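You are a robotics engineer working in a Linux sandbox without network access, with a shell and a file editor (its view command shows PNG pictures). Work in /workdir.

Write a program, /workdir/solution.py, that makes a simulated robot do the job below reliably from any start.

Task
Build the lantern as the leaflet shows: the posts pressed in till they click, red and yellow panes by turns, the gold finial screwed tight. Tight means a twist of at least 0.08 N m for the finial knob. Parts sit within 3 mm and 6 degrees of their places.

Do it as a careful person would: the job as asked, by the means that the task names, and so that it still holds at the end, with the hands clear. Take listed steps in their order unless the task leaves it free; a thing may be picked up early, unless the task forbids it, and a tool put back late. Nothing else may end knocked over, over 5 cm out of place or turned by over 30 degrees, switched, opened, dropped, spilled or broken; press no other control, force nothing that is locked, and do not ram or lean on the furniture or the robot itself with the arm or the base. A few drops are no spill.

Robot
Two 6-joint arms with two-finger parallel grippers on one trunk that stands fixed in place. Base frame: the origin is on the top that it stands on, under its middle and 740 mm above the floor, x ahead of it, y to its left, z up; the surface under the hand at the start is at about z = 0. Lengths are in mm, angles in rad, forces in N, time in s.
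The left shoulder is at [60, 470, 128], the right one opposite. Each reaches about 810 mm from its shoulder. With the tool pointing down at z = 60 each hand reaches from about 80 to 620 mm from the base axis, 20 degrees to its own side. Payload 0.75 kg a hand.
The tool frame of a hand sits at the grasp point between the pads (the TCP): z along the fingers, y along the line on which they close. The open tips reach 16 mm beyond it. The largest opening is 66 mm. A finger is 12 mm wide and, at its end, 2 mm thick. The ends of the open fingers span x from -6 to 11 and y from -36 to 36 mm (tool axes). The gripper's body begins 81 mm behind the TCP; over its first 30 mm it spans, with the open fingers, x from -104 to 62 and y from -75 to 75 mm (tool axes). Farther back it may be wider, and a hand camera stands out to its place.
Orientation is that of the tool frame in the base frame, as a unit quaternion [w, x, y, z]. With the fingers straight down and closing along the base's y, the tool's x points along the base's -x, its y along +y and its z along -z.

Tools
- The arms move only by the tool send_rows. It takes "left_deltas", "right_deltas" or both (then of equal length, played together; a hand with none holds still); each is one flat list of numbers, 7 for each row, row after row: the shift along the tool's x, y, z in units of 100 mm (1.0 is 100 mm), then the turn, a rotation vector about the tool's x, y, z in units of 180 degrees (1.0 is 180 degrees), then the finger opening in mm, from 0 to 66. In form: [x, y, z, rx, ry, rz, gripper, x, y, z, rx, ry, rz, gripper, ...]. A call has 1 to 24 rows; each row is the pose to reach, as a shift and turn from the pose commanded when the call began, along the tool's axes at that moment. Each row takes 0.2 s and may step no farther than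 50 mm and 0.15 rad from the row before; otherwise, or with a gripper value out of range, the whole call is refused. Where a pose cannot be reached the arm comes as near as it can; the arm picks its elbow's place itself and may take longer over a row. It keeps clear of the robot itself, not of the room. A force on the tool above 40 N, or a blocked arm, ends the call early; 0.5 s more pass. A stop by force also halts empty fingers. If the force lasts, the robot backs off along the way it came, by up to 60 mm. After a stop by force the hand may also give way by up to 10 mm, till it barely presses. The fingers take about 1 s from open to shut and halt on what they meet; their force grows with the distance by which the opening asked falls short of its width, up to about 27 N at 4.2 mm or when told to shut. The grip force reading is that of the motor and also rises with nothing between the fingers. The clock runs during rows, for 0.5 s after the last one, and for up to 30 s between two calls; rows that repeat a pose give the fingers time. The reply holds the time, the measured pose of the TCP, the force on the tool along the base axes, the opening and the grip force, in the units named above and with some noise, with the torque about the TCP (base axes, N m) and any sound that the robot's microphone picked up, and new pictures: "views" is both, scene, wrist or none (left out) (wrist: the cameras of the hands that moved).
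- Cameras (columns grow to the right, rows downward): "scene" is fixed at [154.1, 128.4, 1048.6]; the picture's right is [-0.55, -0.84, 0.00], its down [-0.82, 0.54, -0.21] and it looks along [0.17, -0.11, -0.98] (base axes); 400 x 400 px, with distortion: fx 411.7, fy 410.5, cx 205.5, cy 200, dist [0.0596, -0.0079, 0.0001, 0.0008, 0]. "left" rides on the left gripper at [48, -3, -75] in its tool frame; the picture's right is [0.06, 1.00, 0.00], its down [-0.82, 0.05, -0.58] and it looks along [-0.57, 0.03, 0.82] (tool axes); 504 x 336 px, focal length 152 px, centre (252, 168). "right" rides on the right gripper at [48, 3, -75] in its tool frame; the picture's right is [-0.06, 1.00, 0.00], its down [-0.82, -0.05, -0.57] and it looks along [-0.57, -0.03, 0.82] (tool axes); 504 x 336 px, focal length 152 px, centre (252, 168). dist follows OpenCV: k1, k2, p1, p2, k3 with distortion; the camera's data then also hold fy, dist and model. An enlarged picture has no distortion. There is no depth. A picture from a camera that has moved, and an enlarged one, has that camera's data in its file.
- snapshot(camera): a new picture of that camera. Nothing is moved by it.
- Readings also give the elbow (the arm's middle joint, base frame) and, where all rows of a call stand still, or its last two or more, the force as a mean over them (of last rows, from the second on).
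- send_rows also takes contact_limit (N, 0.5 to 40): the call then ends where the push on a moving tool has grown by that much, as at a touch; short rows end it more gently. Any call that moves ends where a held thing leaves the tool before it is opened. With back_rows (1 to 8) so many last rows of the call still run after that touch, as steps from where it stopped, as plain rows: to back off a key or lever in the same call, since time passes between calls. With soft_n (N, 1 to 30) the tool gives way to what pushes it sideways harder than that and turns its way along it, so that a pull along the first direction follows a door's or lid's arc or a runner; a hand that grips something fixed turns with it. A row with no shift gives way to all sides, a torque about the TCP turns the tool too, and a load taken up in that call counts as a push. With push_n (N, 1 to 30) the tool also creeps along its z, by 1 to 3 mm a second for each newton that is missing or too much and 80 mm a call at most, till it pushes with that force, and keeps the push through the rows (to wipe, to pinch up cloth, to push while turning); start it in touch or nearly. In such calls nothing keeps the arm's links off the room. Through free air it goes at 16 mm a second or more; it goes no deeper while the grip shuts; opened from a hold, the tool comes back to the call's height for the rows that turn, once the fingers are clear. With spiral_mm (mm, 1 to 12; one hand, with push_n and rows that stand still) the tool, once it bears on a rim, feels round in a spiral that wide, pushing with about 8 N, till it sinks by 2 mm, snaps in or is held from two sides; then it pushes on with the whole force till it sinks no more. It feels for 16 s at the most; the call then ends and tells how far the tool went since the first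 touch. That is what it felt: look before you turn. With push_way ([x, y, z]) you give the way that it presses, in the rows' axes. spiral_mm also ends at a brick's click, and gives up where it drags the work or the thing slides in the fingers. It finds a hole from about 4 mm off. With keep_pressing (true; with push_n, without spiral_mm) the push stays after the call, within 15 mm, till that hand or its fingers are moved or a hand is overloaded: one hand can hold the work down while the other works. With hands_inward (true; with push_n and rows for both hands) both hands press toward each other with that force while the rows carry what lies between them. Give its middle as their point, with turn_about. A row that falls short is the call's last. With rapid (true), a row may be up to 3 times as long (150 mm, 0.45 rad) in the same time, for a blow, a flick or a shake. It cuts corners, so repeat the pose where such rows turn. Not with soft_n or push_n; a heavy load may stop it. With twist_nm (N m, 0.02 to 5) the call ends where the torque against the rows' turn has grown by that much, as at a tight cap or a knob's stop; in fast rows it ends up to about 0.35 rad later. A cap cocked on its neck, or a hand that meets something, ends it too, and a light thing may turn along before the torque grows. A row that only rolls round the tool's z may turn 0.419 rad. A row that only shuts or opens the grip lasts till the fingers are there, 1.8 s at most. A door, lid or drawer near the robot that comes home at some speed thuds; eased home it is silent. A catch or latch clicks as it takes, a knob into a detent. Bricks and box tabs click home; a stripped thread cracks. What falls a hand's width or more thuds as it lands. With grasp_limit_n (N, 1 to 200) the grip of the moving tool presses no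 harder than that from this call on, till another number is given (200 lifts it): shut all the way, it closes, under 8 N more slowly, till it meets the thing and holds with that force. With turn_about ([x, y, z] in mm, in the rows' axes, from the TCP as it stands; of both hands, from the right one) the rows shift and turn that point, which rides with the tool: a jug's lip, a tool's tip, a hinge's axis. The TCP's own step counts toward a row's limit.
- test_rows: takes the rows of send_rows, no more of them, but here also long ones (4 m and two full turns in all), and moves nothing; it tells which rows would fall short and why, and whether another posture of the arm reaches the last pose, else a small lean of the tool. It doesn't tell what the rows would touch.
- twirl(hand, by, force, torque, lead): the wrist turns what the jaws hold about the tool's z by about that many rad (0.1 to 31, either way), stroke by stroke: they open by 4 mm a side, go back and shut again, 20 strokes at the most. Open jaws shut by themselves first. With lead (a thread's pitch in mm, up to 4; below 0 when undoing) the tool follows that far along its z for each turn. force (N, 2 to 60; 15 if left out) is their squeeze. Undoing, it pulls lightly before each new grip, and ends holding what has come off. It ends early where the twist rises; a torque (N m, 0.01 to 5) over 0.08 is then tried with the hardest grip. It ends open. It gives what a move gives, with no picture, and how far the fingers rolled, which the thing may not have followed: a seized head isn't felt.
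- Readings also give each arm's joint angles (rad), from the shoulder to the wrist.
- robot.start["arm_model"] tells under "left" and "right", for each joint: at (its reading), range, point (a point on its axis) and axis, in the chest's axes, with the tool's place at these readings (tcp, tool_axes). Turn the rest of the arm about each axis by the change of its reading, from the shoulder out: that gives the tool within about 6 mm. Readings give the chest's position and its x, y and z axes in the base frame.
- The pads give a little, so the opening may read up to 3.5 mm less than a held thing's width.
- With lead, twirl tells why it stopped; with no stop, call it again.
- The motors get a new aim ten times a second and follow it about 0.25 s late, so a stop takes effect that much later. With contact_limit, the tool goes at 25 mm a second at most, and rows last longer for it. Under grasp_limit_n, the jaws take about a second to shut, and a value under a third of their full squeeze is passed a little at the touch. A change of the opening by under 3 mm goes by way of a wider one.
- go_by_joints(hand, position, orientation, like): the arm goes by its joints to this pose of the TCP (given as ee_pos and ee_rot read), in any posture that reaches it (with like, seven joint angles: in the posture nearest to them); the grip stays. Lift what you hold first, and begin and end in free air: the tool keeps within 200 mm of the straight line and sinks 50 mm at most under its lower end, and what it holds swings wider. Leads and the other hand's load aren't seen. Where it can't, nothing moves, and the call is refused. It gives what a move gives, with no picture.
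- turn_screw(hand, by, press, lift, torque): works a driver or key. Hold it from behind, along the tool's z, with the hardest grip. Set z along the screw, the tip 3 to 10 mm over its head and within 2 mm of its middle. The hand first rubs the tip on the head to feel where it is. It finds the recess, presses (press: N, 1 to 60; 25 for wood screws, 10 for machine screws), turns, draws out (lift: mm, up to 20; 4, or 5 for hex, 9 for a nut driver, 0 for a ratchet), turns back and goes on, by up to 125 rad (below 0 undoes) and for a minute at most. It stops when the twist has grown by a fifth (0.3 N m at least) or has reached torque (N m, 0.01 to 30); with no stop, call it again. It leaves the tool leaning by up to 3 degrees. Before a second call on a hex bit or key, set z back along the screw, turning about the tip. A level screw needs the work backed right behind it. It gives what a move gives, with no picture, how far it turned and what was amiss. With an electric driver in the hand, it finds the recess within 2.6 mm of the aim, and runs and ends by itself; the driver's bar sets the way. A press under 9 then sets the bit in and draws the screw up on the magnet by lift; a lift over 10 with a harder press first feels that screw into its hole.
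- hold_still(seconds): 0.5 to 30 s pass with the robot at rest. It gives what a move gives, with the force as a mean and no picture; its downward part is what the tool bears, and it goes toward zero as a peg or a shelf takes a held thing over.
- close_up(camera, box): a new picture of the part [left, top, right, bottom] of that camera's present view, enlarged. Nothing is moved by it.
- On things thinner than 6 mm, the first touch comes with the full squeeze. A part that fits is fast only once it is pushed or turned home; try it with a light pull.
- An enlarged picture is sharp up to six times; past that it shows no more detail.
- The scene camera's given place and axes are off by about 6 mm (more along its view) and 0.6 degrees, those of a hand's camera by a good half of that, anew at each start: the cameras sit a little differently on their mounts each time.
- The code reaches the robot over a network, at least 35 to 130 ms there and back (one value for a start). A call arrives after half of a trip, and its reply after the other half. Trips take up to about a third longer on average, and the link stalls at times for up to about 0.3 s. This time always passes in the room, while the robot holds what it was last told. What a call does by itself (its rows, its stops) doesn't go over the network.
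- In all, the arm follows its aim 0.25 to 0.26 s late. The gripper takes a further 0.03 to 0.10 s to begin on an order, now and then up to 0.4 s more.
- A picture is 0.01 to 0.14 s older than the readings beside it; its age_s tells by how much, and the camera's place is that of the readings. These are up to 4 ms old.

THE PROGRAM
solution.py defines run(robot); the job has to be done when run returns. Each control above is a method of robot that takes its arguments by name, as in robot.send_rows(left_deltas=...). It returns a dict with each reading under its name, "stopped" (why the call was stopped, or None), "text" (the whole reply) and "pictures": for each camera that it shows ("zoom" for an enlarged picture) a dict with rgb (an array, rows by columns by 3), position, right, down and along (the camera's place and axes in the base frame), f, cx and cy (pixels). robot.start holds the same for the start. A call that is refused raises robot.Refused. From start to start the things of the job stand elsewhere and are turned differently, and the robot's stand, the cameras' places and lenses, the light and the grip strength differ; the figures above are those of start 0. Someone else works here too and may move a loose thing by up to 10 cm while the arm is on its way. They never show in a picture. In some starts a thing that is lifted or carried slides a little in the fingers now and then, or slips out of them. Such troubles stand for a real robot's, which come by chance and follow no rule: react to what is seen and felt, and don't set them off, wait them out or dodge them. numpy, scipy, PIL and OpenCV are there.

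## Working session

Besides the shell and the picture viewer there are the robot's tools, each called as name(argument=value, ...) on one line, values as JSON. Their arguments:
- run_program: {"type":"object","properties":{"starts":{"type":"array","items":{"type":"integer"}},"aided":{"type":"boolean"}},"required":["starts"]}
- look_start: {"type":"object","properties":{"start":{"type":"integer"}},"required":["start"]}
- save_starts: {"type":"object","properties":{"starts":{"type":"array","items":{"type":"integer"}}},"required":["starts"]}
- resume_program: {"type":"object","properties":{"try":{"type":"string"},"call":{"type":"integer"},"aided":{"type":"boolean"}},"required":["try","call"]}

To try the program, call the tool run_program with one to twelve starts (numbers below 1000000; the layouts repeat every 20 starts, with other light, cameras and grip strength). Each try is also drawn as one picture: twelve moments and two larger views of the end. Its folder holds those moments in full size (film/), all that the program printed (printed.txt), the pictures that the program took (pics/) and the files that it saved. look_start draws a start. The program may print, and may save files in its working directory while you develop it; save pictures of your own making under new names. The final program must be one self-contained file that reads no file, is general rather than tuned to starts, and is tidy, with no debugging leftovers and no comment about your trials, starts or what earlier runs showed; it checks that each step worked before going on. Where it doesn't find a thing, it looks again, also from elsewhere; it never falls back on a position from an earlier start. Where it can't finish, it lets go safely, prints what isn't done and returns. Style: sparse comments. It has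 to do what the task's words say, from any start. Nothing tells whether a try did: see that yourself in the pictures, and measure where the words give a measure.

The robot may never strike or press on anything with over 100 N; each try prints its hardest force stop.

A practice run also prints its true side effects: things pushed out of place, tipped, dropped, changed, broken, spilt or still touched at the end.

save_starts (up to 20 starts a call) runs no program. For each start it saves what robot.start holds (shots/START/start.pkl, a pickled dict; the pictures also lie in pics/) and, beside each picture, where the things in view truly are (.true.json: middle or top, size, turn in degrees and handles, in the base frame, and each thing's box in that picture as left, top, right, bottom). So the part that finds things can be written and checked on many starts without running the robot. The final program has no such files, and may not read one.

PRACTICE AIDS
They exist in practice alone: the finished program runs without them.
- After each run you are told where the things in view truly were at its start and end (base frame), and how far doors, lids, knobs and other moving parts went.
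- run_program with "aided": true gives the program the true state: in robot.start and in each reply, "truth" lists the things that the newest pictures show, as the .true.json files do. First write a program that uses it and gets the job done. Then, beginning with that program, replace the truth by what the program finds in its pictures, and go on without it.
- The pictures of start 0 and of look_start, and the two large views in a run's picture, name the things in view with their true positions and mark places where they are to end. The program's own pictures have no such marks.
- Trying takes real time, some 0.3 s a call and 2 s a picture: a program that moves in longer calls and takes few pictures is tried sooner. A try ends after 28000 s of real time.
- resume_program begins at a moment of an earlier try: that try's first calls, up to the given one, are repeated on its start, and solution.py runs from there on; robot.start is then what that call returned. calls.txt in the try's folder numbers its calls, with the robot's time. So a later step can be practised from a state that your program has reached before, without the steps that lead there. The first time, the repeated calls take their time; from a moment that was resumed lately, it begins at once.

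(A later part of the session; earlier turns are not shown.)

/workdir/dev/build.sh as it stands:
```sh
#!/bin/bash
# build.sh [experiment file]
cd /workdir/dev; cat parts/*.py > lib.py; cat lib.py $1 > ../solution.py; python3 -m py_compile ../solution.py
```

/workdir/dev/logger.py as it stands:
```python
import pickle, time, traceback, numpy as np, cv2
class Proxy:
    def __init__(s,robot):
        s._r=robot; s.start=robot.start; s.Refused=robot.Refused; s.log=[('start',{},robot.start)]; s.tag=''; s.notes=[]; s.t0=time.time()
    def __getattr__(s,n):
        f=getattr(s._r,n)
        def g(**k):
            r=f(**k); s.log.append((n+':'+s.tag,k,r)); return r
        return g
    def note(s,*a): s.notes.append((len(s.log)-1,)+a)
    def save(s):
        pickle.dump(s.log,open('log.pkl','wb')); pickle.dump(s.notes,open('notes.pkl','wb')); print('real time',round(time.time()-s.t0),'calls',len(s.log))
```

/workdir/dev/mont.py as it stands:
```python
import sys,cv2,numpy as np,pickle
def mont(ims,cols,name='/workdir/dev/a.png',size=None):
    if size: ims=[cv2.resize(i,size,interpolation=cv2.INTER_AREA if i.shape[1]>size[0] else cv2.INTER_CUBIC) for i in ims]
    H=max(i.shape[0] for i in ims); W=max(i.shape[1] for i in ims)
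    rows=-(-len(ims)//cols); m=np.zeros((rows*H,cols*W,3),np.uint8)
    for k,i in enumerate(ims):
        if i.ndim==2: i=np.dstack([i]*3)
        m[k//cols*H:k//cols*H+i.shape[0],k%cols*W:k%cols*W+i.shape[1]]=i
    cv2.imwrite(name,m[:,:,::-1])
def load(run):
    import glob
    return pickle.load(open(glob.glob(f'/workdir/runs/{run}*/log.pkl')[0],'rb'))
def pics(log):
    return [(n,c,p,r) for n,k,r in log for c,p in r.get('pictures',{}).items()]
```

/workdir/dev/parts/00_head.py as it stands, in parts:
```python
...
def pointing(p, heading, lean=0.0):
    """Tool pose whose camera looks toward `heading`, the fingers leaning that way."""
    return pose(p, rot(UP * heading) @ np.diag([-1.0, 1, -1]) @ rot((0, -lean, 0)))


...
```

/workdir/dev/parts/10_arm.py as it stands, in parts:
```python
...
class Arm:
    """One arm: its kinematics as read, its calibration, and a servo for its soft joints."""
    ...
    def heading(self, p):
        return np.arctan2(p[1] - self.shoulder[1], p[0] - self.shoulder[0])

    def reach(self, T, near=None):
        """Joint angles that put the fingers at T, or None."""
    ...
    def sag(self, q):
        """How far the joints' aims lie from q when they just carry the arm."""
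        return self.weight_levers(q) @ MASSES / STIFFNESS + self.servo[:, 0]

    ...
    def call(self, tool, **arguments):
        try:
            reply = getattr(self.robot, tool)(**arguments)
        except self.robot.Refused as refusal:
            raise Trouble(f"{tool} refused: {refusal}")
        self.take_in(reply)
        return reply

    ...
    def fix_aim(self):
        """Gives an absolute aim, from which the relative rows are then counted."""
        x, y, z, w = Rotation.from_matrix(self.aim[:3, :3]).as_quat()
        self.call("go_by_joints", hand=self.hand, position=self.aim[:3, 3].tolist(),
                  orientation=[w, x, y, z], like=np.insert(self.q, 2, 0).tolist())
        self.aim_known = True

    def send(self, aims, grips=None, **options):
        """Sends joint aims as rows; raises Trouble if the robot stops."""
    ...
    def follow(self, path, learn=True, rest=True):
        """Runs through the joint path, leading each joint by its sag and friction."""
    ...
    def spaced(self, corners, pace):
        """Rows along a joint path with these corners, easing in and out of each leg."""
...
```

```bash
cd /workdir/dev; cat > e6.py <<'E'
from mont import *
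import lib, glob
from lib import *
np.set_printoptions(suppress=True,linewidth=170,precision=1)
N=pickle.load(open('../runs/006_start1/notes.pkl','rb'))
for n in N: print(n[2][0],((n[4]-n[5])*1000).round(1),'dir',np.sign(n[4]-n[3]).astype(int),'bias',n[6][:,0]*1000,'band',n[6][:,1]*1000)
for d in sorted(glob.glob('../runs/006*')):
    N=pickle.load(open(d+'/notes.pkl','rb')); print(d,N[9][6].T.ravel()*1000,N[-1][6].T.ravel()*1000)
P=pics(load('006_start1/'))
mont([p['rgb'] for n,c,p,r in P if c=='zoom' and ('far' in n or 'near' in n or 'fing' in n)],3)
E
python3 e6.py | sed 's/  */ /g'
```

```text
l [-6.7 -5.1 2. 8.2 -5.1 -4.5] dir [-1 -1 1 1 1 -1] bias [0. 0. 0. 0. 0. 0.] band [ 3. 12. 9. 2. 4. 3.]
r [-11.2 -4.3 5. 12.3 -6.6 -8.5] dir [-1 -1 1 -1 1 -1] bias [0. 0. 0. 0. 0. 0.] band [ 3. 12. 9. 2. 4. 3.]
l [ 2.2 1.9 10.5 -4.5 2.3 7.1] dir [ 1 1 -1 -1 -1 1] bias [ 1.8 1.6 7.7 -1.6 1.9 2.5] band [ 3.3 12.3 7.8 2.2 3.7 3.4]
l [-4.8 7.1 3.1 3.6 -3.9 -5.4] dir [ 1 -1 1 1 1 1] bias [ 0.5 5.2 9.3 -0.6 0. 1.2] band [3.1 8.8 9.3 3. 1.9 3.2]
l [-0.5 11.5 -1.9 -1.9 6.5 -1.1] dir [ 1 1 -1 1 -1 -1] bias [ 0.4 11. 8.4 -1.1 1.2 0.6] band [ 3.1 11.7 9.8 2.6 1. 3.7]
l [ 0.4 -1.9 8.5 3.6 -5.5 -2.3] dir [ 1 1 -1 -1 1 1] bias [ 0.4 9.9 12.2 -0.6 -0. 0.1] band [ 3.1 11.5 8.8 2.2 0.1 3.3]
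l [ 1.2 3.4 -9. 1.2 -4.5 -1.7] dir [ 1 -1 1 1 -1 -1] bias [ 0.4 11.8 7.9 -0.6 -1.1 -0.4] band [ 3.1 10.8 6.8 2.2 0.7 3.7]
l [ 0.6 -1.3 -5.9 1.5 7. -0.8] dir [-1 -1 1 1 -1 1] bias [ 0.6 11. 5.1 -0.3 -0.1 -0.6] band [ 2.8 10.9 6.2 2.4 0.3 3.6]
l [ 4.8 -5.5 5.7 1.6 1.6 2.5] dir [-1 -1 1 -1 1 -1] bias [1.4 7.8 7.9 0. 0.4 0. ] band [ 2.1 11.1 6.5 2.2 0.5 3.2]
r [ 1.8 -2.6 17.2 -2.5 0.4 -0.1] dir [ 1 1 -1 -1 -1 1] bias [ 1.5 -2.3 7.7 -1.6 0.4 -0.1] band [ 3.2 11.6 7.8 2.2 3.9 3. ]
r [-4.8 11.9 -4.8 2.8 1.3 -3.6] dir [ 1 -1 1 1 1 1] bias [ 0.1 3.7 5.3 -0.6 1. -1.4] band [3. 5.8 5.4 3. 4.5 2.8]
r [ 2. 3.9 5.8 -2.4 3.6 0.1] dir [-1 1 -1 1 -1 -1] bias [ 1.1 5.7 7.8 -1.2 2.1 -1.4] band [2.2 6.8 4. 2.6 3.7 2.7]
r [-0.2 3. 5.6 -1.6 -2.3 5.2] dir [ 1 1 -1 -1 1 1] bias [ 1. 7.3 10.3 -1.6 1.4 -0.7] band [2.1 7.1 3.3 2.9 3.2 3.2]
r [-0.7 -0.1 -3.6 4.3 2.3 -0.1] dir [-1 1 1 -1 -1 -1] bias [ 1. 7.3 8.5 -1.6 2. -0.8] band [2.1 7.1 2.5 2.9 2.8 3.3]
r [ 0.6 -0.5 -2.1 -2.7 3.4 1.6] dir [-1 -1 1 1 -1 1] bias [ 1.2 7.1 7.6 -2. 2.9 -0.4] band [2. 7.2 2.3 2.6 2.4 3.5]
r [-1.7 -9.2 6.8 3.7 -4.6 1.5] dir [-1 -1 1 -1 1 -1] bias [ 0.8 1.9 10.8 -1.6 1.7 -0. ] band [2.2 8. 2.6 2.3 1.8 3.2]
../runs/006_start0 [ 1.1 1.8 7.7 -1.6 1.4 2.2 3.2 12.3 7.8 2.2 3.8 3.4] [-1.2 5.7 10.5 -0.3 1.6 -0.9 2.8 11.9 6.7 1.8 3.2 3.2]
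../runs/006_start1 [ 1.5 -2.3 7.7 -1.6 0.4 -0.1 3.2 11.6 7.8 2.2 3.9 3. ] [ 0.8 1.9 10.8 -1.6 1.7 -0. 2.2 8. 2.6 2.3 1.8 3.2]
../runs/006_start11 [ 2.5 -1.1 7.7 -1.6 3.4 2.5 3.4 11.8 7.8 2.2 3.5 3.4] [ 2.1 6.2 8.7 -0.3 1.4 1.2 3. 9.9 4.3 2.2 3.8 4.2]
../runs/006_start3 [-1.4 -2.1 7.7 1.6 3.4 0.2 2.8 11.7 7.8 1.8 3.5 3. ] [ 0.3 4.2 8.5 0.1 1.3 -0.6 2.1 11.2 9.4 0.8 0.8 3.6]Traceback (most recent call last):
  File "/workdir/dev/e6.py", line 9, in <module>
    P=pics(load('006_start1/'))
           ~~~~^^^^^^^^^^^^^^^
  File "/workdir/dev/mont.py", line 12, in load
    return pickle.load(open(glob.glob(f'/workdir/runs/{run}*/log.pkl')[0],'rb'))
                            ~~~~~~~~~~~~~~~~~~~~~~~~~~~~~~~~~~~~~~~~~~^^^
IndexError: list index out of range
```

View /workdir/dev/a.png

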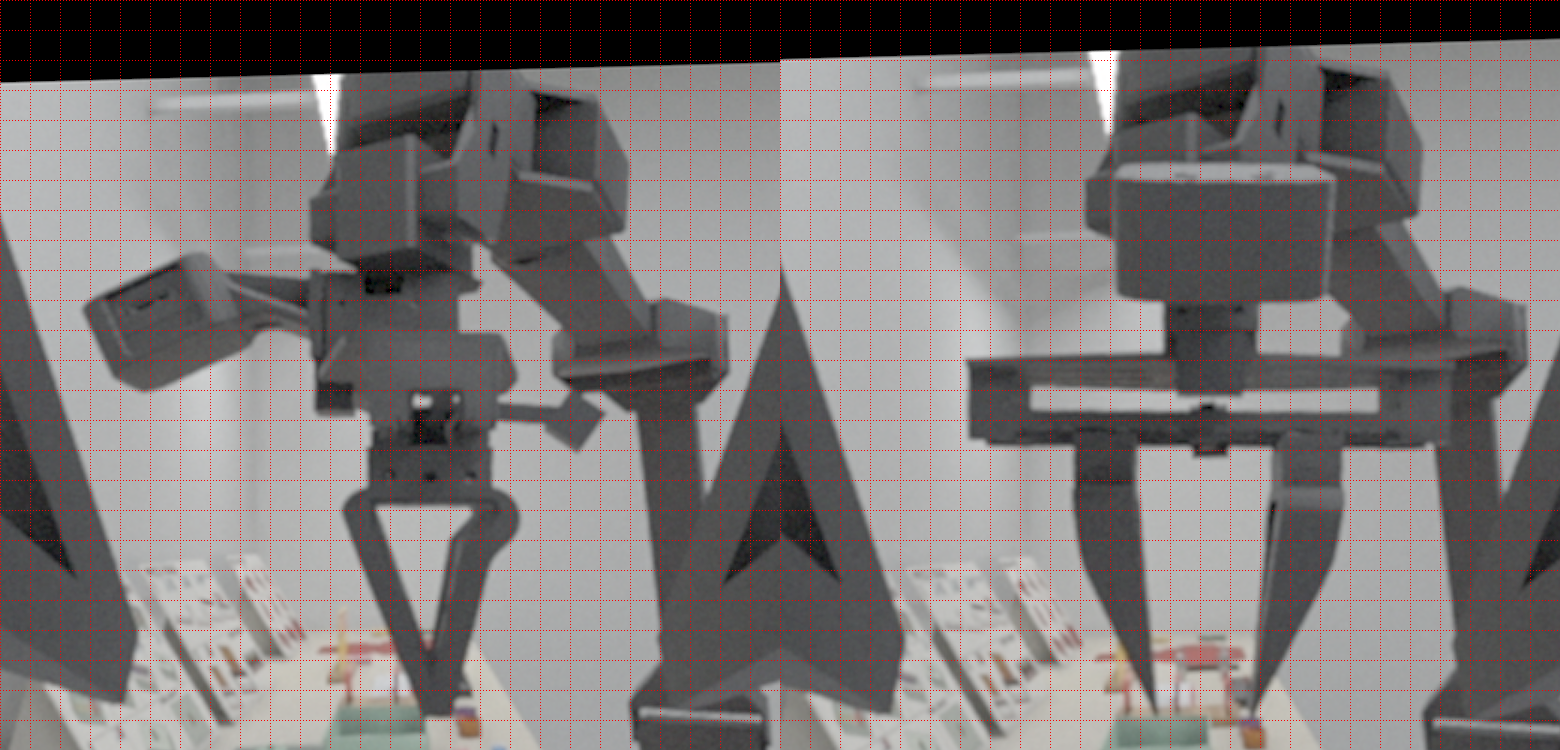

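```bash
cd /workdir/dev; sed -i "s#runs/{run}\*/log.pkl')\[0\]#runs/{run}'+('' if '_' in run else '*')+'/log.pkl')[0]#" mont.py
cat > x2.py <<'E'

import sys; sys.path.insert(0,'/workdir/dev')
from logger import Proxy
def run(robot):
    R=Proxy(robot)
    try:
        arms=[Arm(R,h) for h in('left','right')]
        rng=np.random.default_rng(int(abs(robot.start['left_ee_pos'][0])*10))
        park=lambda a: pointing((300,a.side*400,270),-a.side*.3)
        for a in arms:
            a.follow(a.spaced([a.q,a.reach(park(a))],35)); a.fix_aim()
        a=arms[1]
        for k in range(12):
            q=None
            while q is None:
                p=np.array([rng.uniform(180,380),rng.uniform(-400,-20),rng.uniform(215,300)])
                q=a.reach(pointing(p,a.heading(p)+rng.uniform(-2.5,2.5),rng.uniform(0,.5)))
            a.follow(a.spaced([a.q,q],40),learn=False)
            c=q+a.sag(q)
            for s in(1,-1):
                w=s*np.array([1,-1,1,1,1,1])
                a.send([c-w*.035,c-w*.035,c-w*.02,c-w*.01,c,c,c]); R.note('id',w,c,a.q.copy(),a.aim_known)
            if k<2:
                for d in(0,0,4,8,12,16,20,24,28,32,36,36,32,28):
                    u=c+np.array([1,-1,1,1,1,1])*d/1000; a.send([u]); R.note('st',d,u,a.q.copy(),a.aim_known)
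                a.call('hold_still',seconds=10); R.note('st',-1,u,a.q.copy(),a.aim_known)
    finally: R.save()
E
./build.sh x2.py; python3 -c "
from mont import *
P=pics(load('006_start1'))
mont([p['rgb'] for n,c,p,r in P if c=='zoom' and ('far' in n or 'near' in n or 'fing' in n)],3)"
```

```text
(no output)
```

run_program(starts=[2,4])

```text
start 2: the program ran to its end; ended at 164 s after 76 calls; force stops 0; side effects: none; picture: runs/007_start2/film.png
truly, at the start (base frame, mm): electric candle middle [432.0, -78.0, 36.0], turned -50.0 degrees; red pane middle [405.0, -268.0, 71.0], turned -72.0 degrees; yellow pane middle [426.0, -345.0, 71.0], turned -72.0 degrees; red pane middle [444.0, -255.0, 71.0], turned -72.0 degrees; yellow pane middle [469.0, -331.0, 71.0], turned -72.0 degrees; red pane middle [487.0, -241.0, 71.0], turned -72.0 degrees; yellow pane middle [512.0, -317.0, 71.0], turned -72.0 degrees; lantern frame middle [143.0, 247.0, 7.0], turned 169.0 degrees; lantern roof middle [230.0, -251.0, 35.0], turned 111.0 degrees; lantern post middle [397.0, 263.0, 79.0], turned 68.0 degrees; lantern post middle [378.0, 215.0, 79.0], turned 68.0 degrees; lantern post middle [359.0, 166.0, 79.0], turned 68.0 degrees; lantern post middle [445.0, 244.0, 79.0], turned 68.0 degrees; lantern post middle [426.0, 196.0, 79.0], turned 68.0 degrees; lantern post middle [407.0, 147.0, 79.0], turned 68.0 degrees; finial knob middle [410.0, 64.0, 22.0], turned -83.0 degrees
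truly, at the end (base frame, mm): electric candle middle [432.0, -78.0, 36.0], turned -50.0 degrees; red pane middle [405.0, -268.0, 71.0], turned -72.0 degrees; yellow pane middle [426.0, -345.0, 71.0], turned -72.0 degrees; red pane middle [444.0, -255.0, 71.0], turned -72.0 degrees; yellow pane middle [469.0, -331.0, 71.0], turned -72.0 degrees; red pane middle [487.0, -241.0, 71.0], turned -72.0 degrees; yellow pane middle [512.0, -317.0, 71.0], turned -72.0 degrees; lantern frame middle [143.0, 247.0, 7.0], turned 169.0 degrees; lantern roof middle [230.0, -251.0, 35.0], turned 111.0 degrees; lantern post middle [397.0, 263.0, 79.0], turned 68.0 degrees; lantern post middle [378.0, 215.0, 79.0], turned 68.0 degrees; lantern post middle [359.0, 166.0, 79.0], turned 68.0 degrees; lantern post middle [445.0, 244.0, 79.0], turned 68.0 degrees; lantern post middle [426.0, 196.0, 79.0], turned 68.0 degrees; lantern post middle [407.0, 147.0, 79.0], turned 68.0 degrees; finial knob middle [410.0, 64.0, 22.0], turned -83.0 degrees
real time 163 calls 77

start 4: the program ran to its end; ended at 167 s after 76 calls; force stops 0; side effects: none; picture: runs/007_start4/film.png
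truly, at the start (base frame, mm): electric candle middle [607.0, 242.0, 36.0], turned -68.0 degrees; red pane middle [403.0, -292.0, 71.0], turned -99.0 degrees; yellow pane middle [388.0, -370.0, 71.0], turned -99.0 degrees; red pane middle [445.0, -298.0, 71.0], turned -99.0 degrees; yellow pane middle [432.0, -377.0, 71.0], turned -99.0 degrees; red pane middle [489.0, -305.0, 71.0], turned -99.0 degrees; yellow pane middle [476.0, -384.0, 71.0], turned -99.0 degrees; lantern frame middle [184.0, 174.0, 7.0], turned -162.0 degrees; lantern roof middle [137.0, -305.0, 35.0], turned 161.0 degrees; lantern post middle [385.0, 274.0, 79.0], turned 77.0 degrees; lantern post middle [373.0, 223.0, 79.0], turned 77.0 degrees; lantern post middle [361.0, 173.0, 79.0], turned 77.0 degrees; lantern post middle [436.0, 262.0, 79.0], turned 77.0 degrees; lantern post middle [424.0, 211.0, 79.0], turned 77.0 degrees; lantern post middle [412.0, 161.0, 79.0], turned 77.0 degrees; finial knob middle [452.0, 95.0, 22.0], turned 101.0 degrees
truly, at the end (base frame, mm): electric candle middle [607.0, 242.0, 36.0], turned -68.0 degrees; red pane middle [403.0, -292.0, 71.0], turned -99.0 degrees; yellow pane middle [388.0, -370.0, 71.0], turned -99.0 degrees; red pane middle [445.0, -298.0, 71.0], turned -99.0 degrees; yellow pane middle [432.0, -377.0, 71.0], turned -99.0 degrees; red pane middle [489.0, -305.0, 71.0], turned -99.0 degrees; yellow pane middle [476.0, -384.0, 71.0], turned -99.0 degrees; lantern frame middle [184.0, 174.0, 7.0], turned -162.0 degrees; lantern roof middle [137.0, -305.0, 35.0], turned 161.0 degrees; lantern post middle [385.0, 274.0, 79.0], turned 77.0 degrees; lantern post middle [373.0, 223.0, 79.0], turned 77.0 degrees; lantern post middle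 [361.0, 173.0, 79.0], turned 77.0 degrees; lantern post middle [436.0, 262.0, 79.0], turned 77.0 degrees; lantern post middle [424.0, 211.0, 79.0], turned 77.0 degrees; lantern post middle [412.0, 161.0, 79.0], turned 77.0 degrees; finial knob middle [452.0, 95.0, 22.0], turned 101.0 degrees
real time 166 calls 77
```

View /workdir/dev/a.png

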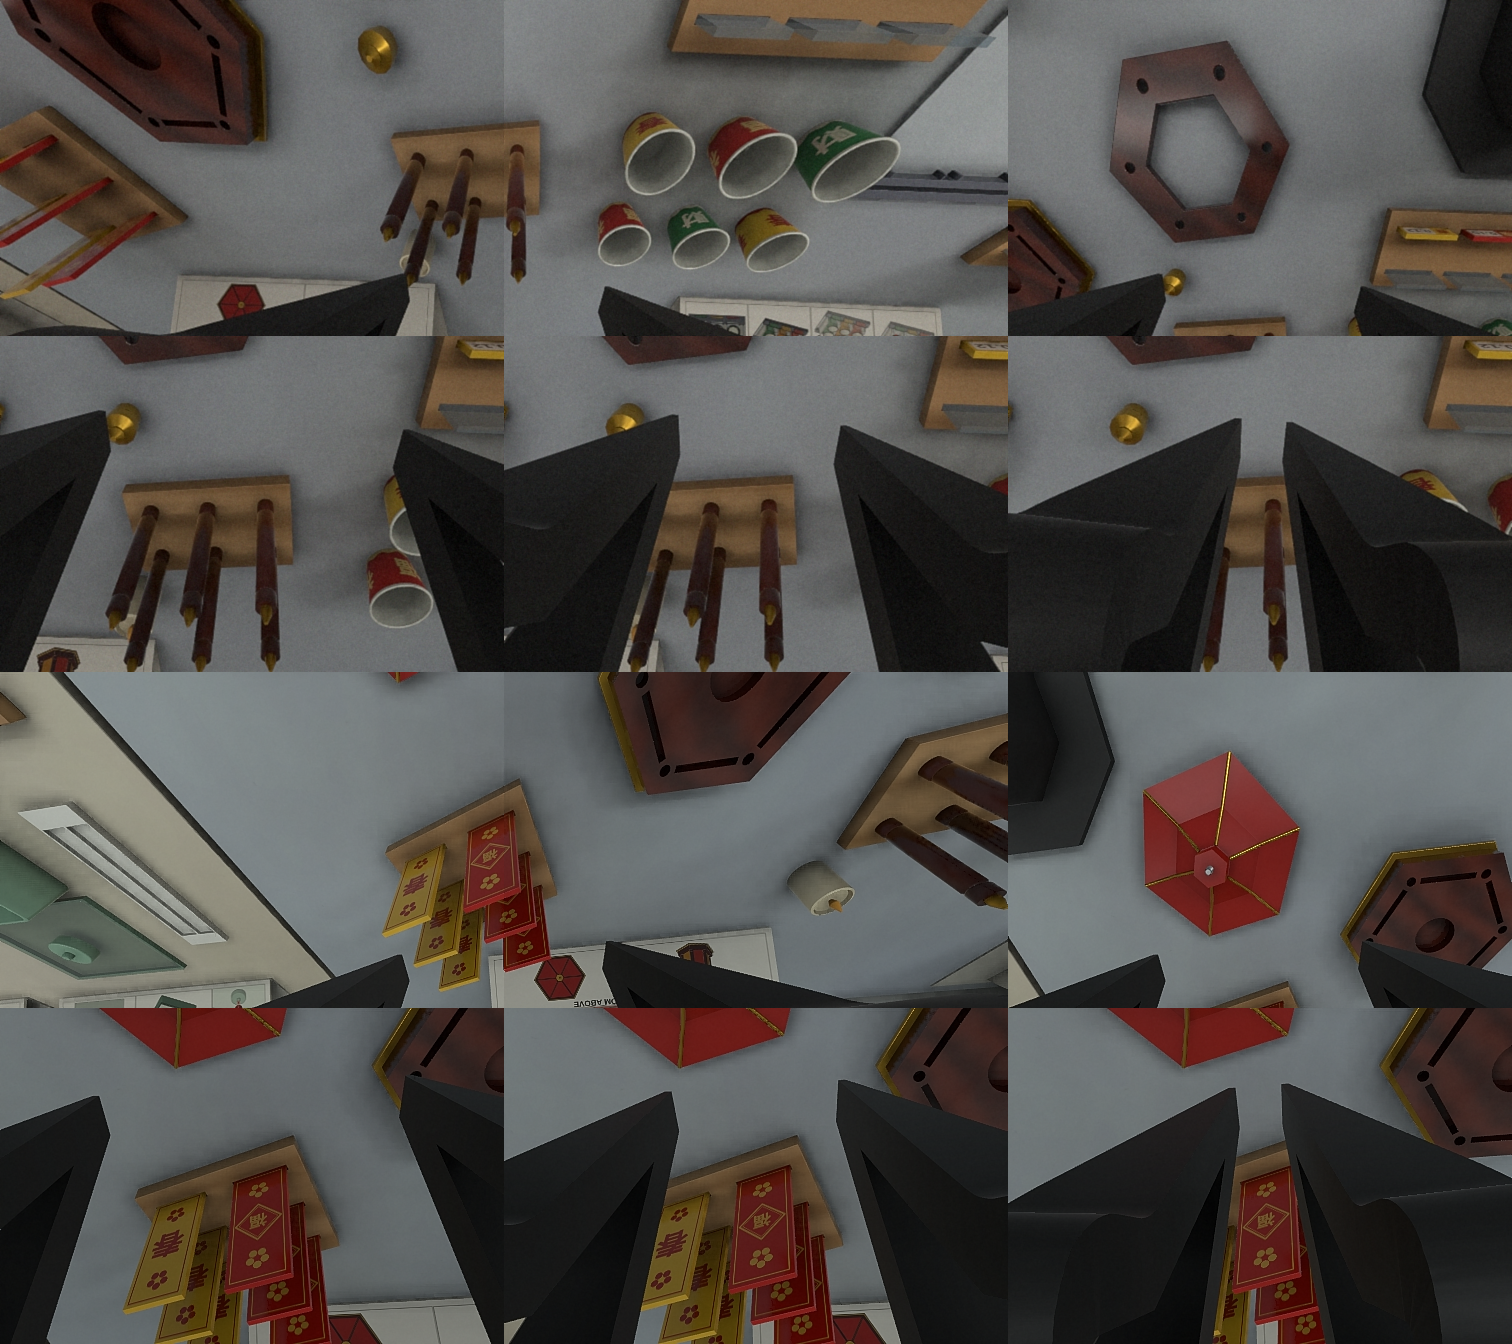

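```bash
cd /workdir/dev; cat > e7.py <<'E'
from mont import *
from lib import *
np.set_printoptions(suppress=True,linewidth=170,precision=1)
class Fake:
    def __init__(s,st): s.start=st
for d in('007_start2','007_start4'):
    N=pickle.load(open(f'../runs/{d}/notes.pkl','rb')); L=load(d); a=Arm(Fake(L[0][2]),'right')
    I=[n for n in N if n[1]=='id']; print(d,all(n[5] for n in N))
    for p,m in zip(I[::2],I[1::2]):
        e1,e2=p[3]-p[4],m[3]-m[4]; q=(p[4]+m[4])/2
        print('mid',(e1+e2)*500,'model',a.sag(q)*1000,'band',(e1-e2)*p[2]*500)
    if d[-1]=='2':
      S=[n for n in N if n[1]=='st'][:15]
      for n in S: print(n[2],(n[4]-S[0][4])*1000,(n[3]-n[4])*1000)
E
python3 e7.py | sed 's/  */ /g'
```

```text
007_start2 True
mid [ 1.3 -16.4 -15.9 -4.8 3.1 -1.5] model [ 0. -28.9 -16.8 -3.3 -3.1 -0. ] band [ 3.3 12.7 3.1 2.5 6.5 -1.5]
mid [ -0.5 -14.8 -10.4 0.9 0.8 0.4] model [ 0. -24.3 -16.6 0.2 -0.3 0. ] band [ 3.3 11.3 8.8 2.9 0. 2. ]
mid [ 1.9 -9.2 -4.7 -0.1 -2.1 -0. ] model [ 0. -12.2 -16.9 1. -0.9 0. ] band [3.2 8.8 6.3 0.8 6.3 3.5]
mid [ 1. -4. -9.1 3. 2.1 1.4] model [ 0. -8.1 -16.4 1.6 1.6 0. ] band [5.4 4.3 6.8 2.9 5.2 4.5]
mid [ 2.5 -3.3 -5. -5.7 0.2 1.3] model [ 0. 0.7 -16.9 -3.8 -5.9 -0. ] band [ 5.1 5.8 11. 1.4 2.8 4. ]
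mid [ -1.6 -16.5 1. 1.3 -3.6 -0.1] model [ 0. -17.1 -16.3 0.3 0.4 0. ] band [ 2.1 15.7 13.8 1.4 -0.3 3. ]
mid [ 4. -5.5 -5.2 -0.6 -7. 2.1] model [ 0. -4.1 -17.6 2. -5. -0. ] band [3. 6.9 8. 1.5 4.9 3.5]
mid [ 0.7 -15.5 -7.3 -1.8 -1.8 -2.9] model [ 0. -19. -17.2 -4.3 -2.2 -0. ] band [ 0.6 11.5 10. 4.7 0.6 0.5]
mid [ 1.7 -14.9 -12.6 -1.2 3.1 1.8] model [ 0. -25.7 -16.5 -1.5 0.1 -0. ] band [ 1. 13.5 9.6 2.5 1.1 2.5]
mid [ 1.5 -9.1 -5. -1.2 -1.4 0.8] model [ 0. -14.1 -15.7 -2.8 6.9 -0. ] band [ 2.4 7.5 11.3 3. 0.2 7. ]
mid [ -2. -11.4 -6.2 1.6 -0.8 -1.4] model [ 0. -13.7 -17.6 3.8 -4.5 -0. ] band [ 1.4 7.9 8. 2.5 -0.1 -1.5]
mid [ 0.9 -16.7 -6.5 1.8 -1.1 -0.4] model [ 0. -23.1 -16.9 1. -0.3 0. ] band [ 2.3 10. 7.8 1.7 1.1 1. ]
0 [0. 0. 0. 0. 0. 0.] [ -2.1 -3.7 -18.8 -7.4 -3.2 -0. ]
0 [-0.1 0.4 -0.4 -0.1 -0.1 -0. ] [ -2.1 -4.1 -18.4 -7.2 -3.1 -0. ]
4 [-0.5 0.3 -0.4 -0.2 -3.7 2. ] [ 2.3 -8. -14.4 -3.1 4.5 2. ]
8 [ 3.8 0.3 -0.3 -0.1 -1.5 5. ] [ 2.1 -12. -10.5 0.8 6.3 3. ]
12 [6.2 0.5 0.2 6.8 1.9 7. ] [ 3.6 -16.1 -7. -2.1 6.9 5. ]
16 [13.4 -0.4 1.6 6.7 3.9 14. ] [ 0.5 -19.2 -4.5 1.9 8.9 2. ]
20 [17.5 -0.8 1.6 12.7 16. 24. ] [ 0.4 -22.9 -0.4 -0.1 0.8 -4. ]
24 [20.2 -0.3 1.4 19.6 27.6 24. ] [ 1.7 -27.4 3.7 -2.9 -6.8 -0. ]
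28 [26.4 -1.1 9. 19.7 28.7 33. ] [ -0.5 -30.6 0.1 0.9 -3.9 -5. ]
32 [31.1 -5.8 22.8 22.7 27.7 36. ] [ -1.3 -29.9 -9.7 2. 1.1 -4. ]
36 [ 33.1 -13.2 29.7 26.6 27.8 36. ] [ 0.7 -26.5 -12.6 2. 5. -0. ]
36 [ 33.4 -13.6 30.4 26.7 27.7 36. ] [ 0.4 -26.1 -13.3 2. 5.1 -0. ]
32 [ 33. -14. 30.6 26.5 26.2 35. ] [ -3.1 -21.7 -17.5 -1.9 2.6 -3. ]
28 [ 25.8 -13.5 29.7 27.5 25.9 29. ] [ 0.1 -18.2 -20.5 -6.8 -1.1 -1. ]
-1 [ 25. -14.4 23.9 22.2 25.1 28. ] [ 0.8 -17.3 -14.8 -1.6 -0.4 -0. ]
007_start4 True
mid [ -1.9 -11.6 -8.2 -2.7 -0. -3.2] model [ 0. -17.3 -16.2 -3.4 3.5 -0. ] band [3.1 8.2 7.2 2.3 4.4 6. ]
mid [ 1. -9.6 -9.5 2.7 2.3 0.1] model [ 0. -14.1 -16.7 1.3 1. -0. ] band [2.1 5.6 7.3 4.6 4.4 0. ]
mid [ 0.7 -7.6 -8.6 3.2 0.3 0.3] model [ 0. -10.6 -16.9 2.3 -0.4 -0. ] band [-0.2 6.5 9.8 4.3 1.4 -2.5]
mid [ -2.7 -10.8 -11.9 4.5 -0.1 -2.5] model [ 0. -18.8 -16.7 2.3 0.1 -0. ] band [1.9 9.1 8.5 1.9 4.2 1. ]
mid [ -0.2 -17. -5.4 -0.8 -1.3 -1. ] model [ 0. -23.5 -15.9 -0.9 2.5 -0. ] band [1.3 8.6 5.2 3.6 4. 1. ]
mid [ -1.9 -10.6 -8.5 0.1 -0.8 -1.5] model [ 0. -15.8 -17.1 -0.9 -3.7 -0. ] band [ 0.8 8.5 9.9 3.4 -0.6 1.5]
mid [ -0.3 -12.2 -11.8 2.2 0.2 -1.7] model [ 0. -18.3 -18.2 0.5 -8.6 -0. ] band [2.7 8.5 6.6 2.1 4. 2. ]
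mid [ 1.1 -15.7 -9. -0.7 0.6 1.1] model [ 0. -21.5 -18.2 -0.8 -7.9 -0. ] band [ 2.3 10.5 7.9 2.4 1. 1. ]
mid [ -0.8 -18.7 -9.1 3.6 1.2 -1.2] model [ 0. -27.6 -16.3 1.3 0.7 -0. ] band [ 0.9 14.1 8.8 2.2 1.8 2. ]
mid [ -1. -16. -8.1 4.2 2.1 -4.1] model [ 0. -25.4 -15.8 3.8 5.1 -0. ] band [ 2.7 11.3 8.3 2.2 4.5 2.5]
mid [ 0.8 -9.6 -7.4 0.3 0.4 -0.7] model [ 0. -11.9 -16.8 -0.3 0.2 -0. ] band [0. 8.5 8.2 5.5 4.7 0. ]
mid [ -0.5 -9.4 -12.1 1.2 0. -1.7] model [ 0. -17. -17.1 0.7 -3.2 -0. ] band [2.4 6.8 7.1 2.7 1.5 3.5]
```

```bash
cd /workdir/dev; cat > x3.py <<'E'

import sys; sys.path.insert(0,'/workdir/dev')
from logger import Proxy
def run(robot):
    R=Proxy(robot)
    try:
        a=Arm(R,'right')
        q=a.reach(pointing((280,-100,215),1.0))
        a.follow(a.spaced([a.q,q],35)); a.fix_aim()
        c=q+a.sag(q)*.6
        for k in range(5):
            w=np.array([1,-1,1,1,1,1])
            a.send([c-w*.035,c-w*.035,c-w*.02,c-w*.01,c,c,c]); R.note('rep',k,c,a.q.copy(),R.log[-1][2])
        for j in(0,4,2,1):
            for d in list(range(0,40 if j in(1,2) else 24,2))+[0]:
                u=c.copy(); u[j]+=d/1000; a.send([u]); R.note('j%d'%j,d,u,a.q.copy(),R.log[-1][2])
    finally: R.save()
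E
./build.sh x3.py; cat > e8.py <<'E'
from mont import *
np.set_printoptions(suppress=True,linewidth=170,precision=1)
N=pickle.load(open(sys.argv[1]+'/notes.pkl','rb'))
for n in N: print(n[1],n[2],(n[4]-N[0][3])*1000,np.array(n[5]['right_ee_pos'])-N[0][5]['right_ee_pos'])
E
```

```text
(no output)
```

run_program(starts=[2])

```text
start 2: the program ran to its end; ended at 65 s after 75 calls; force stops 0; side effects: none; picture: runs/008_start2/film.png
truly, at the start (base frame, mm): electric candle middle [432.0, -78.0, 36.0], turned -50.0 degrees; red pane middle [405.0, -268.0, 71.0], turned -72.0 degrees; yellow pane middle [426.0, -345.0, 71.0], turned -72.0 degrees; red pane middle [444.0, -255.0, 71.0], turned -72.0 degrees; yellow pane middle [469.0, -331.0, 71.0], turned -72.0 degrees; red pane middle [487.0, -241.0, 71.0], turned -72.0 degrees; yellow pane middle [512.0, -317.0, 71.0], turned -72.0 degrees; lantern frame middle [143.0, 247.0, 7.0], turned 169.0 degrees; lantern roof middle [230.0, -251.0, 35.0], turned 111.0 degrees; lantern post middle [397.0, 263.0, 79.0], turned 68.0 degrees; lantern post middle [378.0, 215.0, 79.0], turned 68.0 degrees; lantern post middle [359.0, 166.0, 79.0], turned 68.0 degrees; lantern post middle [445.0, 244.0, 79.0], turned 68.0 degrees; lantern post middle [426.0, 196.0, 79.0], turned 68.0 degrees; lantern post middle [407.0, 147.0, 79.0], turned 68.0 degrees; finial knob middle [410.0, 64.0, 22.0], turned -83.0 degrees
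truly, at the end (base frame, mm): electric candle middle [432.0, -78.0, 36.0], turned -50.0 degrees; red pane middle [405.0, -268.0, 71.0], turned -72.0 degrees; yellow pane middle [426.0, -345.0, 71.0], turned -72.0 degrees; red pane middle [444.0, -255.0, 71.0], turned -72.0 degrees; yellow pane middle [469.0, -331.0, 71.0], turned -72.0 degrees; red pane middle [487.0, -241.0, 71.0], turned -72.0 degrees; yellow pane middle [512.0, -317.0, 71.0], turned -72.0 degrees; lantern frame middle [143.0, 247.0, 7.0], turned 169.0 degrees; lantern roof middle [230.0, -251.0, 35.0], turned 111.0 degrees; lantern post middle [397.0, 263.0, 79.0], turned 68.0 degrees; lantern post middle [378.0, 215.0, 79.0], turned 68.0 degrees; lantern post middle [359.0, 166.0, 79.0], turned 68.0 degrees; lantern post middle [445.0, 244.0, 79.0], turned 68.0 degrees; lantern post middle [426.0, 196.0, 79.0], turned 68.0 degrees; lantern post middle [407.0, 147.0, 79.0], turned 68.0 degrees; finial knob middle [410.0, 64.0, 22.0], turned -83.0 degrees
real time 70 calls 76
```

```bash
cd /workdir/dev; python3 e8.py ../runs/008_start2 | sed 's/  */ /g'
```

```text
rep 0 [-8.1 26.4 6.5 -1.9 -5. -9.3] [0. 0. 0.]
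rep 1 [-4.7 36.5 -7.3 -2.2 1.2 -2.3] [ 0. 2.6 -0.3]
rep 2 [-3.7 27.7 4.4 -3.2 -3.3 -3.3] [-1.2 1. 0. ]
rep 3 [-4.6 26.1 7.9 -0.2 -8.3 -0.3] [-1.3 1.3 -0.3]
rep 4 [-4.4 27.2 5.8 -2.1 -3.5 -0.3] [-1.3 0.8 -0.1]
j0 0 [-4.3 26.6 6.1 -2.1 -3.4 -0.3] [-1.4 0.7 0. ]
j0 2 [-3. 26.5 6.3 0.1 -3.1 1.7] [-2.4 1.1 0. ]
j0 4 [-2.7 26.2 6.4 0.2 1.1 -0.3] [-3. 0.4 0.1]
j0 6 [ 3.5 25.9 6. -0.1 3.9 -0.3] [-5.4 1.3 0.4]
j0 8 [ 4.1 25.7 5.8 0.1 3.8 -0.3] [-5.7 1.5 0.6]
j0 10 [ 8. 25.4 6.2 0.1 4.3 3.7] [-7.3 2.1 0.6]
j0 12 [11.3 24.3 6.5 0.2 4.1 3.7] [-8.6 2.8 0.9]
j0 14 [12.5 24.1 6.4 -0.2 2.1 3.7] [-8.7 3.3 1. ]
j0 16 [13.2 24.1 6.5 0.2 2.1 3.7] [-9.1 3.5 1. ]
j0 18 [18. 24. 6.4 0.1 2.2 4.7] [-10.9 4.5 1.1]
j0 20 [18.2 24. 6.1 0.2 1.9 3.7] [-10.9 4.7 1.2]
j0 22 [17.8 22.9 6.7 0. -3.1 3.7] [-10.3 5.3 1.4]
j0 0 [ 2.8 23.8 6. 0. -3.1 1.7] [-4.6 2.2 1.3]
j4 0 [ 2.7 23.1 6.6 -0. -3.3 1.7] [-4.6 2.1 1.3]
j4 2 [ 2.8 23. 6.8 0. -3.1 1.7] [-4.7 2. 1.3]
j4 4 [ 2.7 22.6 8.5 -0. -3.2 1.7] [-4.8 1.7 1. ]
j4 6 [ 2.6 22.7 8.7 -0.1 -3. 1.7] [-4.8 1.6 0.9]
j4 8 [ 2.3 22.6 8.6 -0.2 8. 1.7] [-5.8 -0.4 1. ]
j4 10 [ 2.3 22.4 8.6 -0.2 8. 1.7] [-5.8 -0.4 1.1]
j4 12 [ 2.3 22.2 8.6 -0.2 8.2 1.7] [-5.8 -0.5 1.2]
j4 14 [ 2.3 22.1 8.5 -0.2 8.2 1.7] [-5.8 -0.5 1.3]
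j4 16 [ 2.3 21.4 9. -0.2 7.8 1.7] [-5.8 -0.5 1.3]
j4 18 [ 2.7 21. 8.2 -0.1 19.4 1.7] [-7.1 -2.2 1.8]
j4 20 [ 2.7 21.6 6.5 -0.1 21.4 1.7] [-7.1 -2.2 2. ]
j4 22 [ 2.7 21.6 6.5 -0.1 21.4 1.7] [-7.1 -2.2 2. ]
j4 0 [ 1.7 21.5 6.7 -0.5 7.6 1.7] [-5.2 -0.2 2. ]
j2 0 [ 1.5 21.2 6.8 -0.6 3.8 1.7] [-4.8 0.3 2.1]
j2 2 [ 1.8 21.1 6.6 -0.4 0.7 1.7] [-4.6 1. 2.2]
j2 4 [ 1.8 21.1 6.6 -0.4 0.7 1.7] [-4.6 1. 2.2]
j2 6 [ 1.8 21.1 6.6 -0.5 -1.3 1.7] [-4.4 1.3 2.2]
j2 8 [ 1.8 21.1 6.6 -0.4 0.7 1.7] [-4.6 1. 2.2]
j2 10 [ 1.7 21. 6.7 -0.5 0.8 1.7] [-4.6 0.9 2.2]
j2 12 [ 1.2 20.6 11.4 0.2 0.8 -0.3] [-5.1 0.1 1. ]
j2 14 [ 1.2 20.3 12. 0.2 2.5 -0.3] [-5.4 -0.4 1. ]
j2 16 [ 1.4 19.7 13.3 0.3 2.2 -0.3] [-5.6 -0.5 0.9]
j2 18 [ 1.1 19.8 18.5 0.2 1.8 -0.3] [-5.9 -1.3 -0.8]
j2 20 [ 1.1 19.3 23.9 0.1 -1.4 -0.3] [-6.1 -1.7 -2.1]
j2 22 [ 1. 19.4 27.6 0.1 -4.9 -0.3] [-6.1 -1.8 -3.3]
j2 24 [ 1.2 19.5 27.5 0.2 1. -0.3] [-6.8 -2.7 -3.3]
j2 26 [ 1.2 19.5 27.5 0.2 1. -0.3] [-6.8 -2.7 -3.3]
j2 28 [ 1.3 18.9 28.7 0.2 0.6 -0.3] [-6.9 -2.8 -3.3]
j2 30 [ 1.5 18.8 31.9 0.4 -1.1 -0.3] [-7.2 -3. -4.2]
j2 32 [ 1.5 18.8 32.2 0.4 1.1 -0.3] [-7.5 -3.5 -4.3]
j2 34 [ 1. 18.8 33.5 0.1 0.6 -0.3] [-7.2 -3.7 -4.7]
j2 36 [ 1. 18.4 34.4 0.1 0.4 -0.3] [-7.3 -3.8 -4.9]
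j2 38 [ 1.5 17.7 37.6 0.3 -1.1 -0.3] [-7.8 -4.1 -5.5]
j2 0 [ 1.8 18.2 11.4 1.6 1.5 1.7] [-5.6 0.1 2. ]
j1 0 [ 1.1 18. 10.1 2.1 1.4 1.7] [-5.4 0.3 2.5]
j1 2 [ 1.4 17.8 10.1 2.3 1.5 1.7] [-5.6 0.3 2.6]
j1 4 [ 1.4 18.3 8.8 2.3 1.7 1.7] [-5.5 0.5 2.7]
j1 6 [ 1.3 17.8 9.5 2.2 -3.9 1.7] [-4.9 1.4 2.8]
j1 8 [ 1.3 17.5 10.2 2.2 -5.3 1.7] [-4.9 1.4 2.7]
j1 10 [ 1.2 17.8 9.8 2.2 -5.7 1.7] [-4.7 1.6 2.7]
j1 12 [ 1.2 17.9 9.9 2.2 -5.8 1.7] [-4.7 1.6 2.6]
j1 14 [ 1. 20.4 9.7 2.1 -1.6 1.7] [-4.9 1. 1.6]
j1 16 [ 0.9 20.2 10.1 2.1 -3.2 1.7] [-4.8 1.1 1.6]
j1 18 [ 1.1 20.7 9.7 2.2 -6.8 1.7] [-4.4 2. 1.5]
j1 20 [ 1.1 21.1 9.9 2.2 -6.8 1.7] [-4.4 2. 1.2]
j1 22 [ 1. 22.6 10.3 2.1 -6.3 1.7] [-4.4 1.8 0.5]
j1 24 [ 1. 23.4 10.3 2.1 -9.6 1.7] [-4.1 2.3 0.2]
j1 26 [ 1.1 31.5 10.7 2.1 -7.9 1.7] [-4. 2.6 -3.5]
j1 28 [ 1.1 32.4 10.4 2.1 -7.5 1.7] [-4. 2.6 -3.7]
j1 30 [ 1.1 32.5 10.4 2.1 -7.6 1.7] [-4. 2.6 -3.8]
j1 32 [ 1.1 32.7 10.5 2.1 -7.6 1.7] [-4. 2.6 -3.9]
j1 34 [ 0.8 33.7 11.5 2. -8.1 1.7] [-3.8 2.6 -4.7]
j1 36 [ 0.8 34.2 11.5 2. -9.9 1.7] [-3.6 2.9 -4.9]
j1 38 [ 0.8 42. 11.8 2. -8.1 1.7] [-3.5 3.1 -8.4]
j1 0 [ 0.9 31.8 11.5 3.1 -3.2 -0.3] [-4.6 1.8 -3.9]
```

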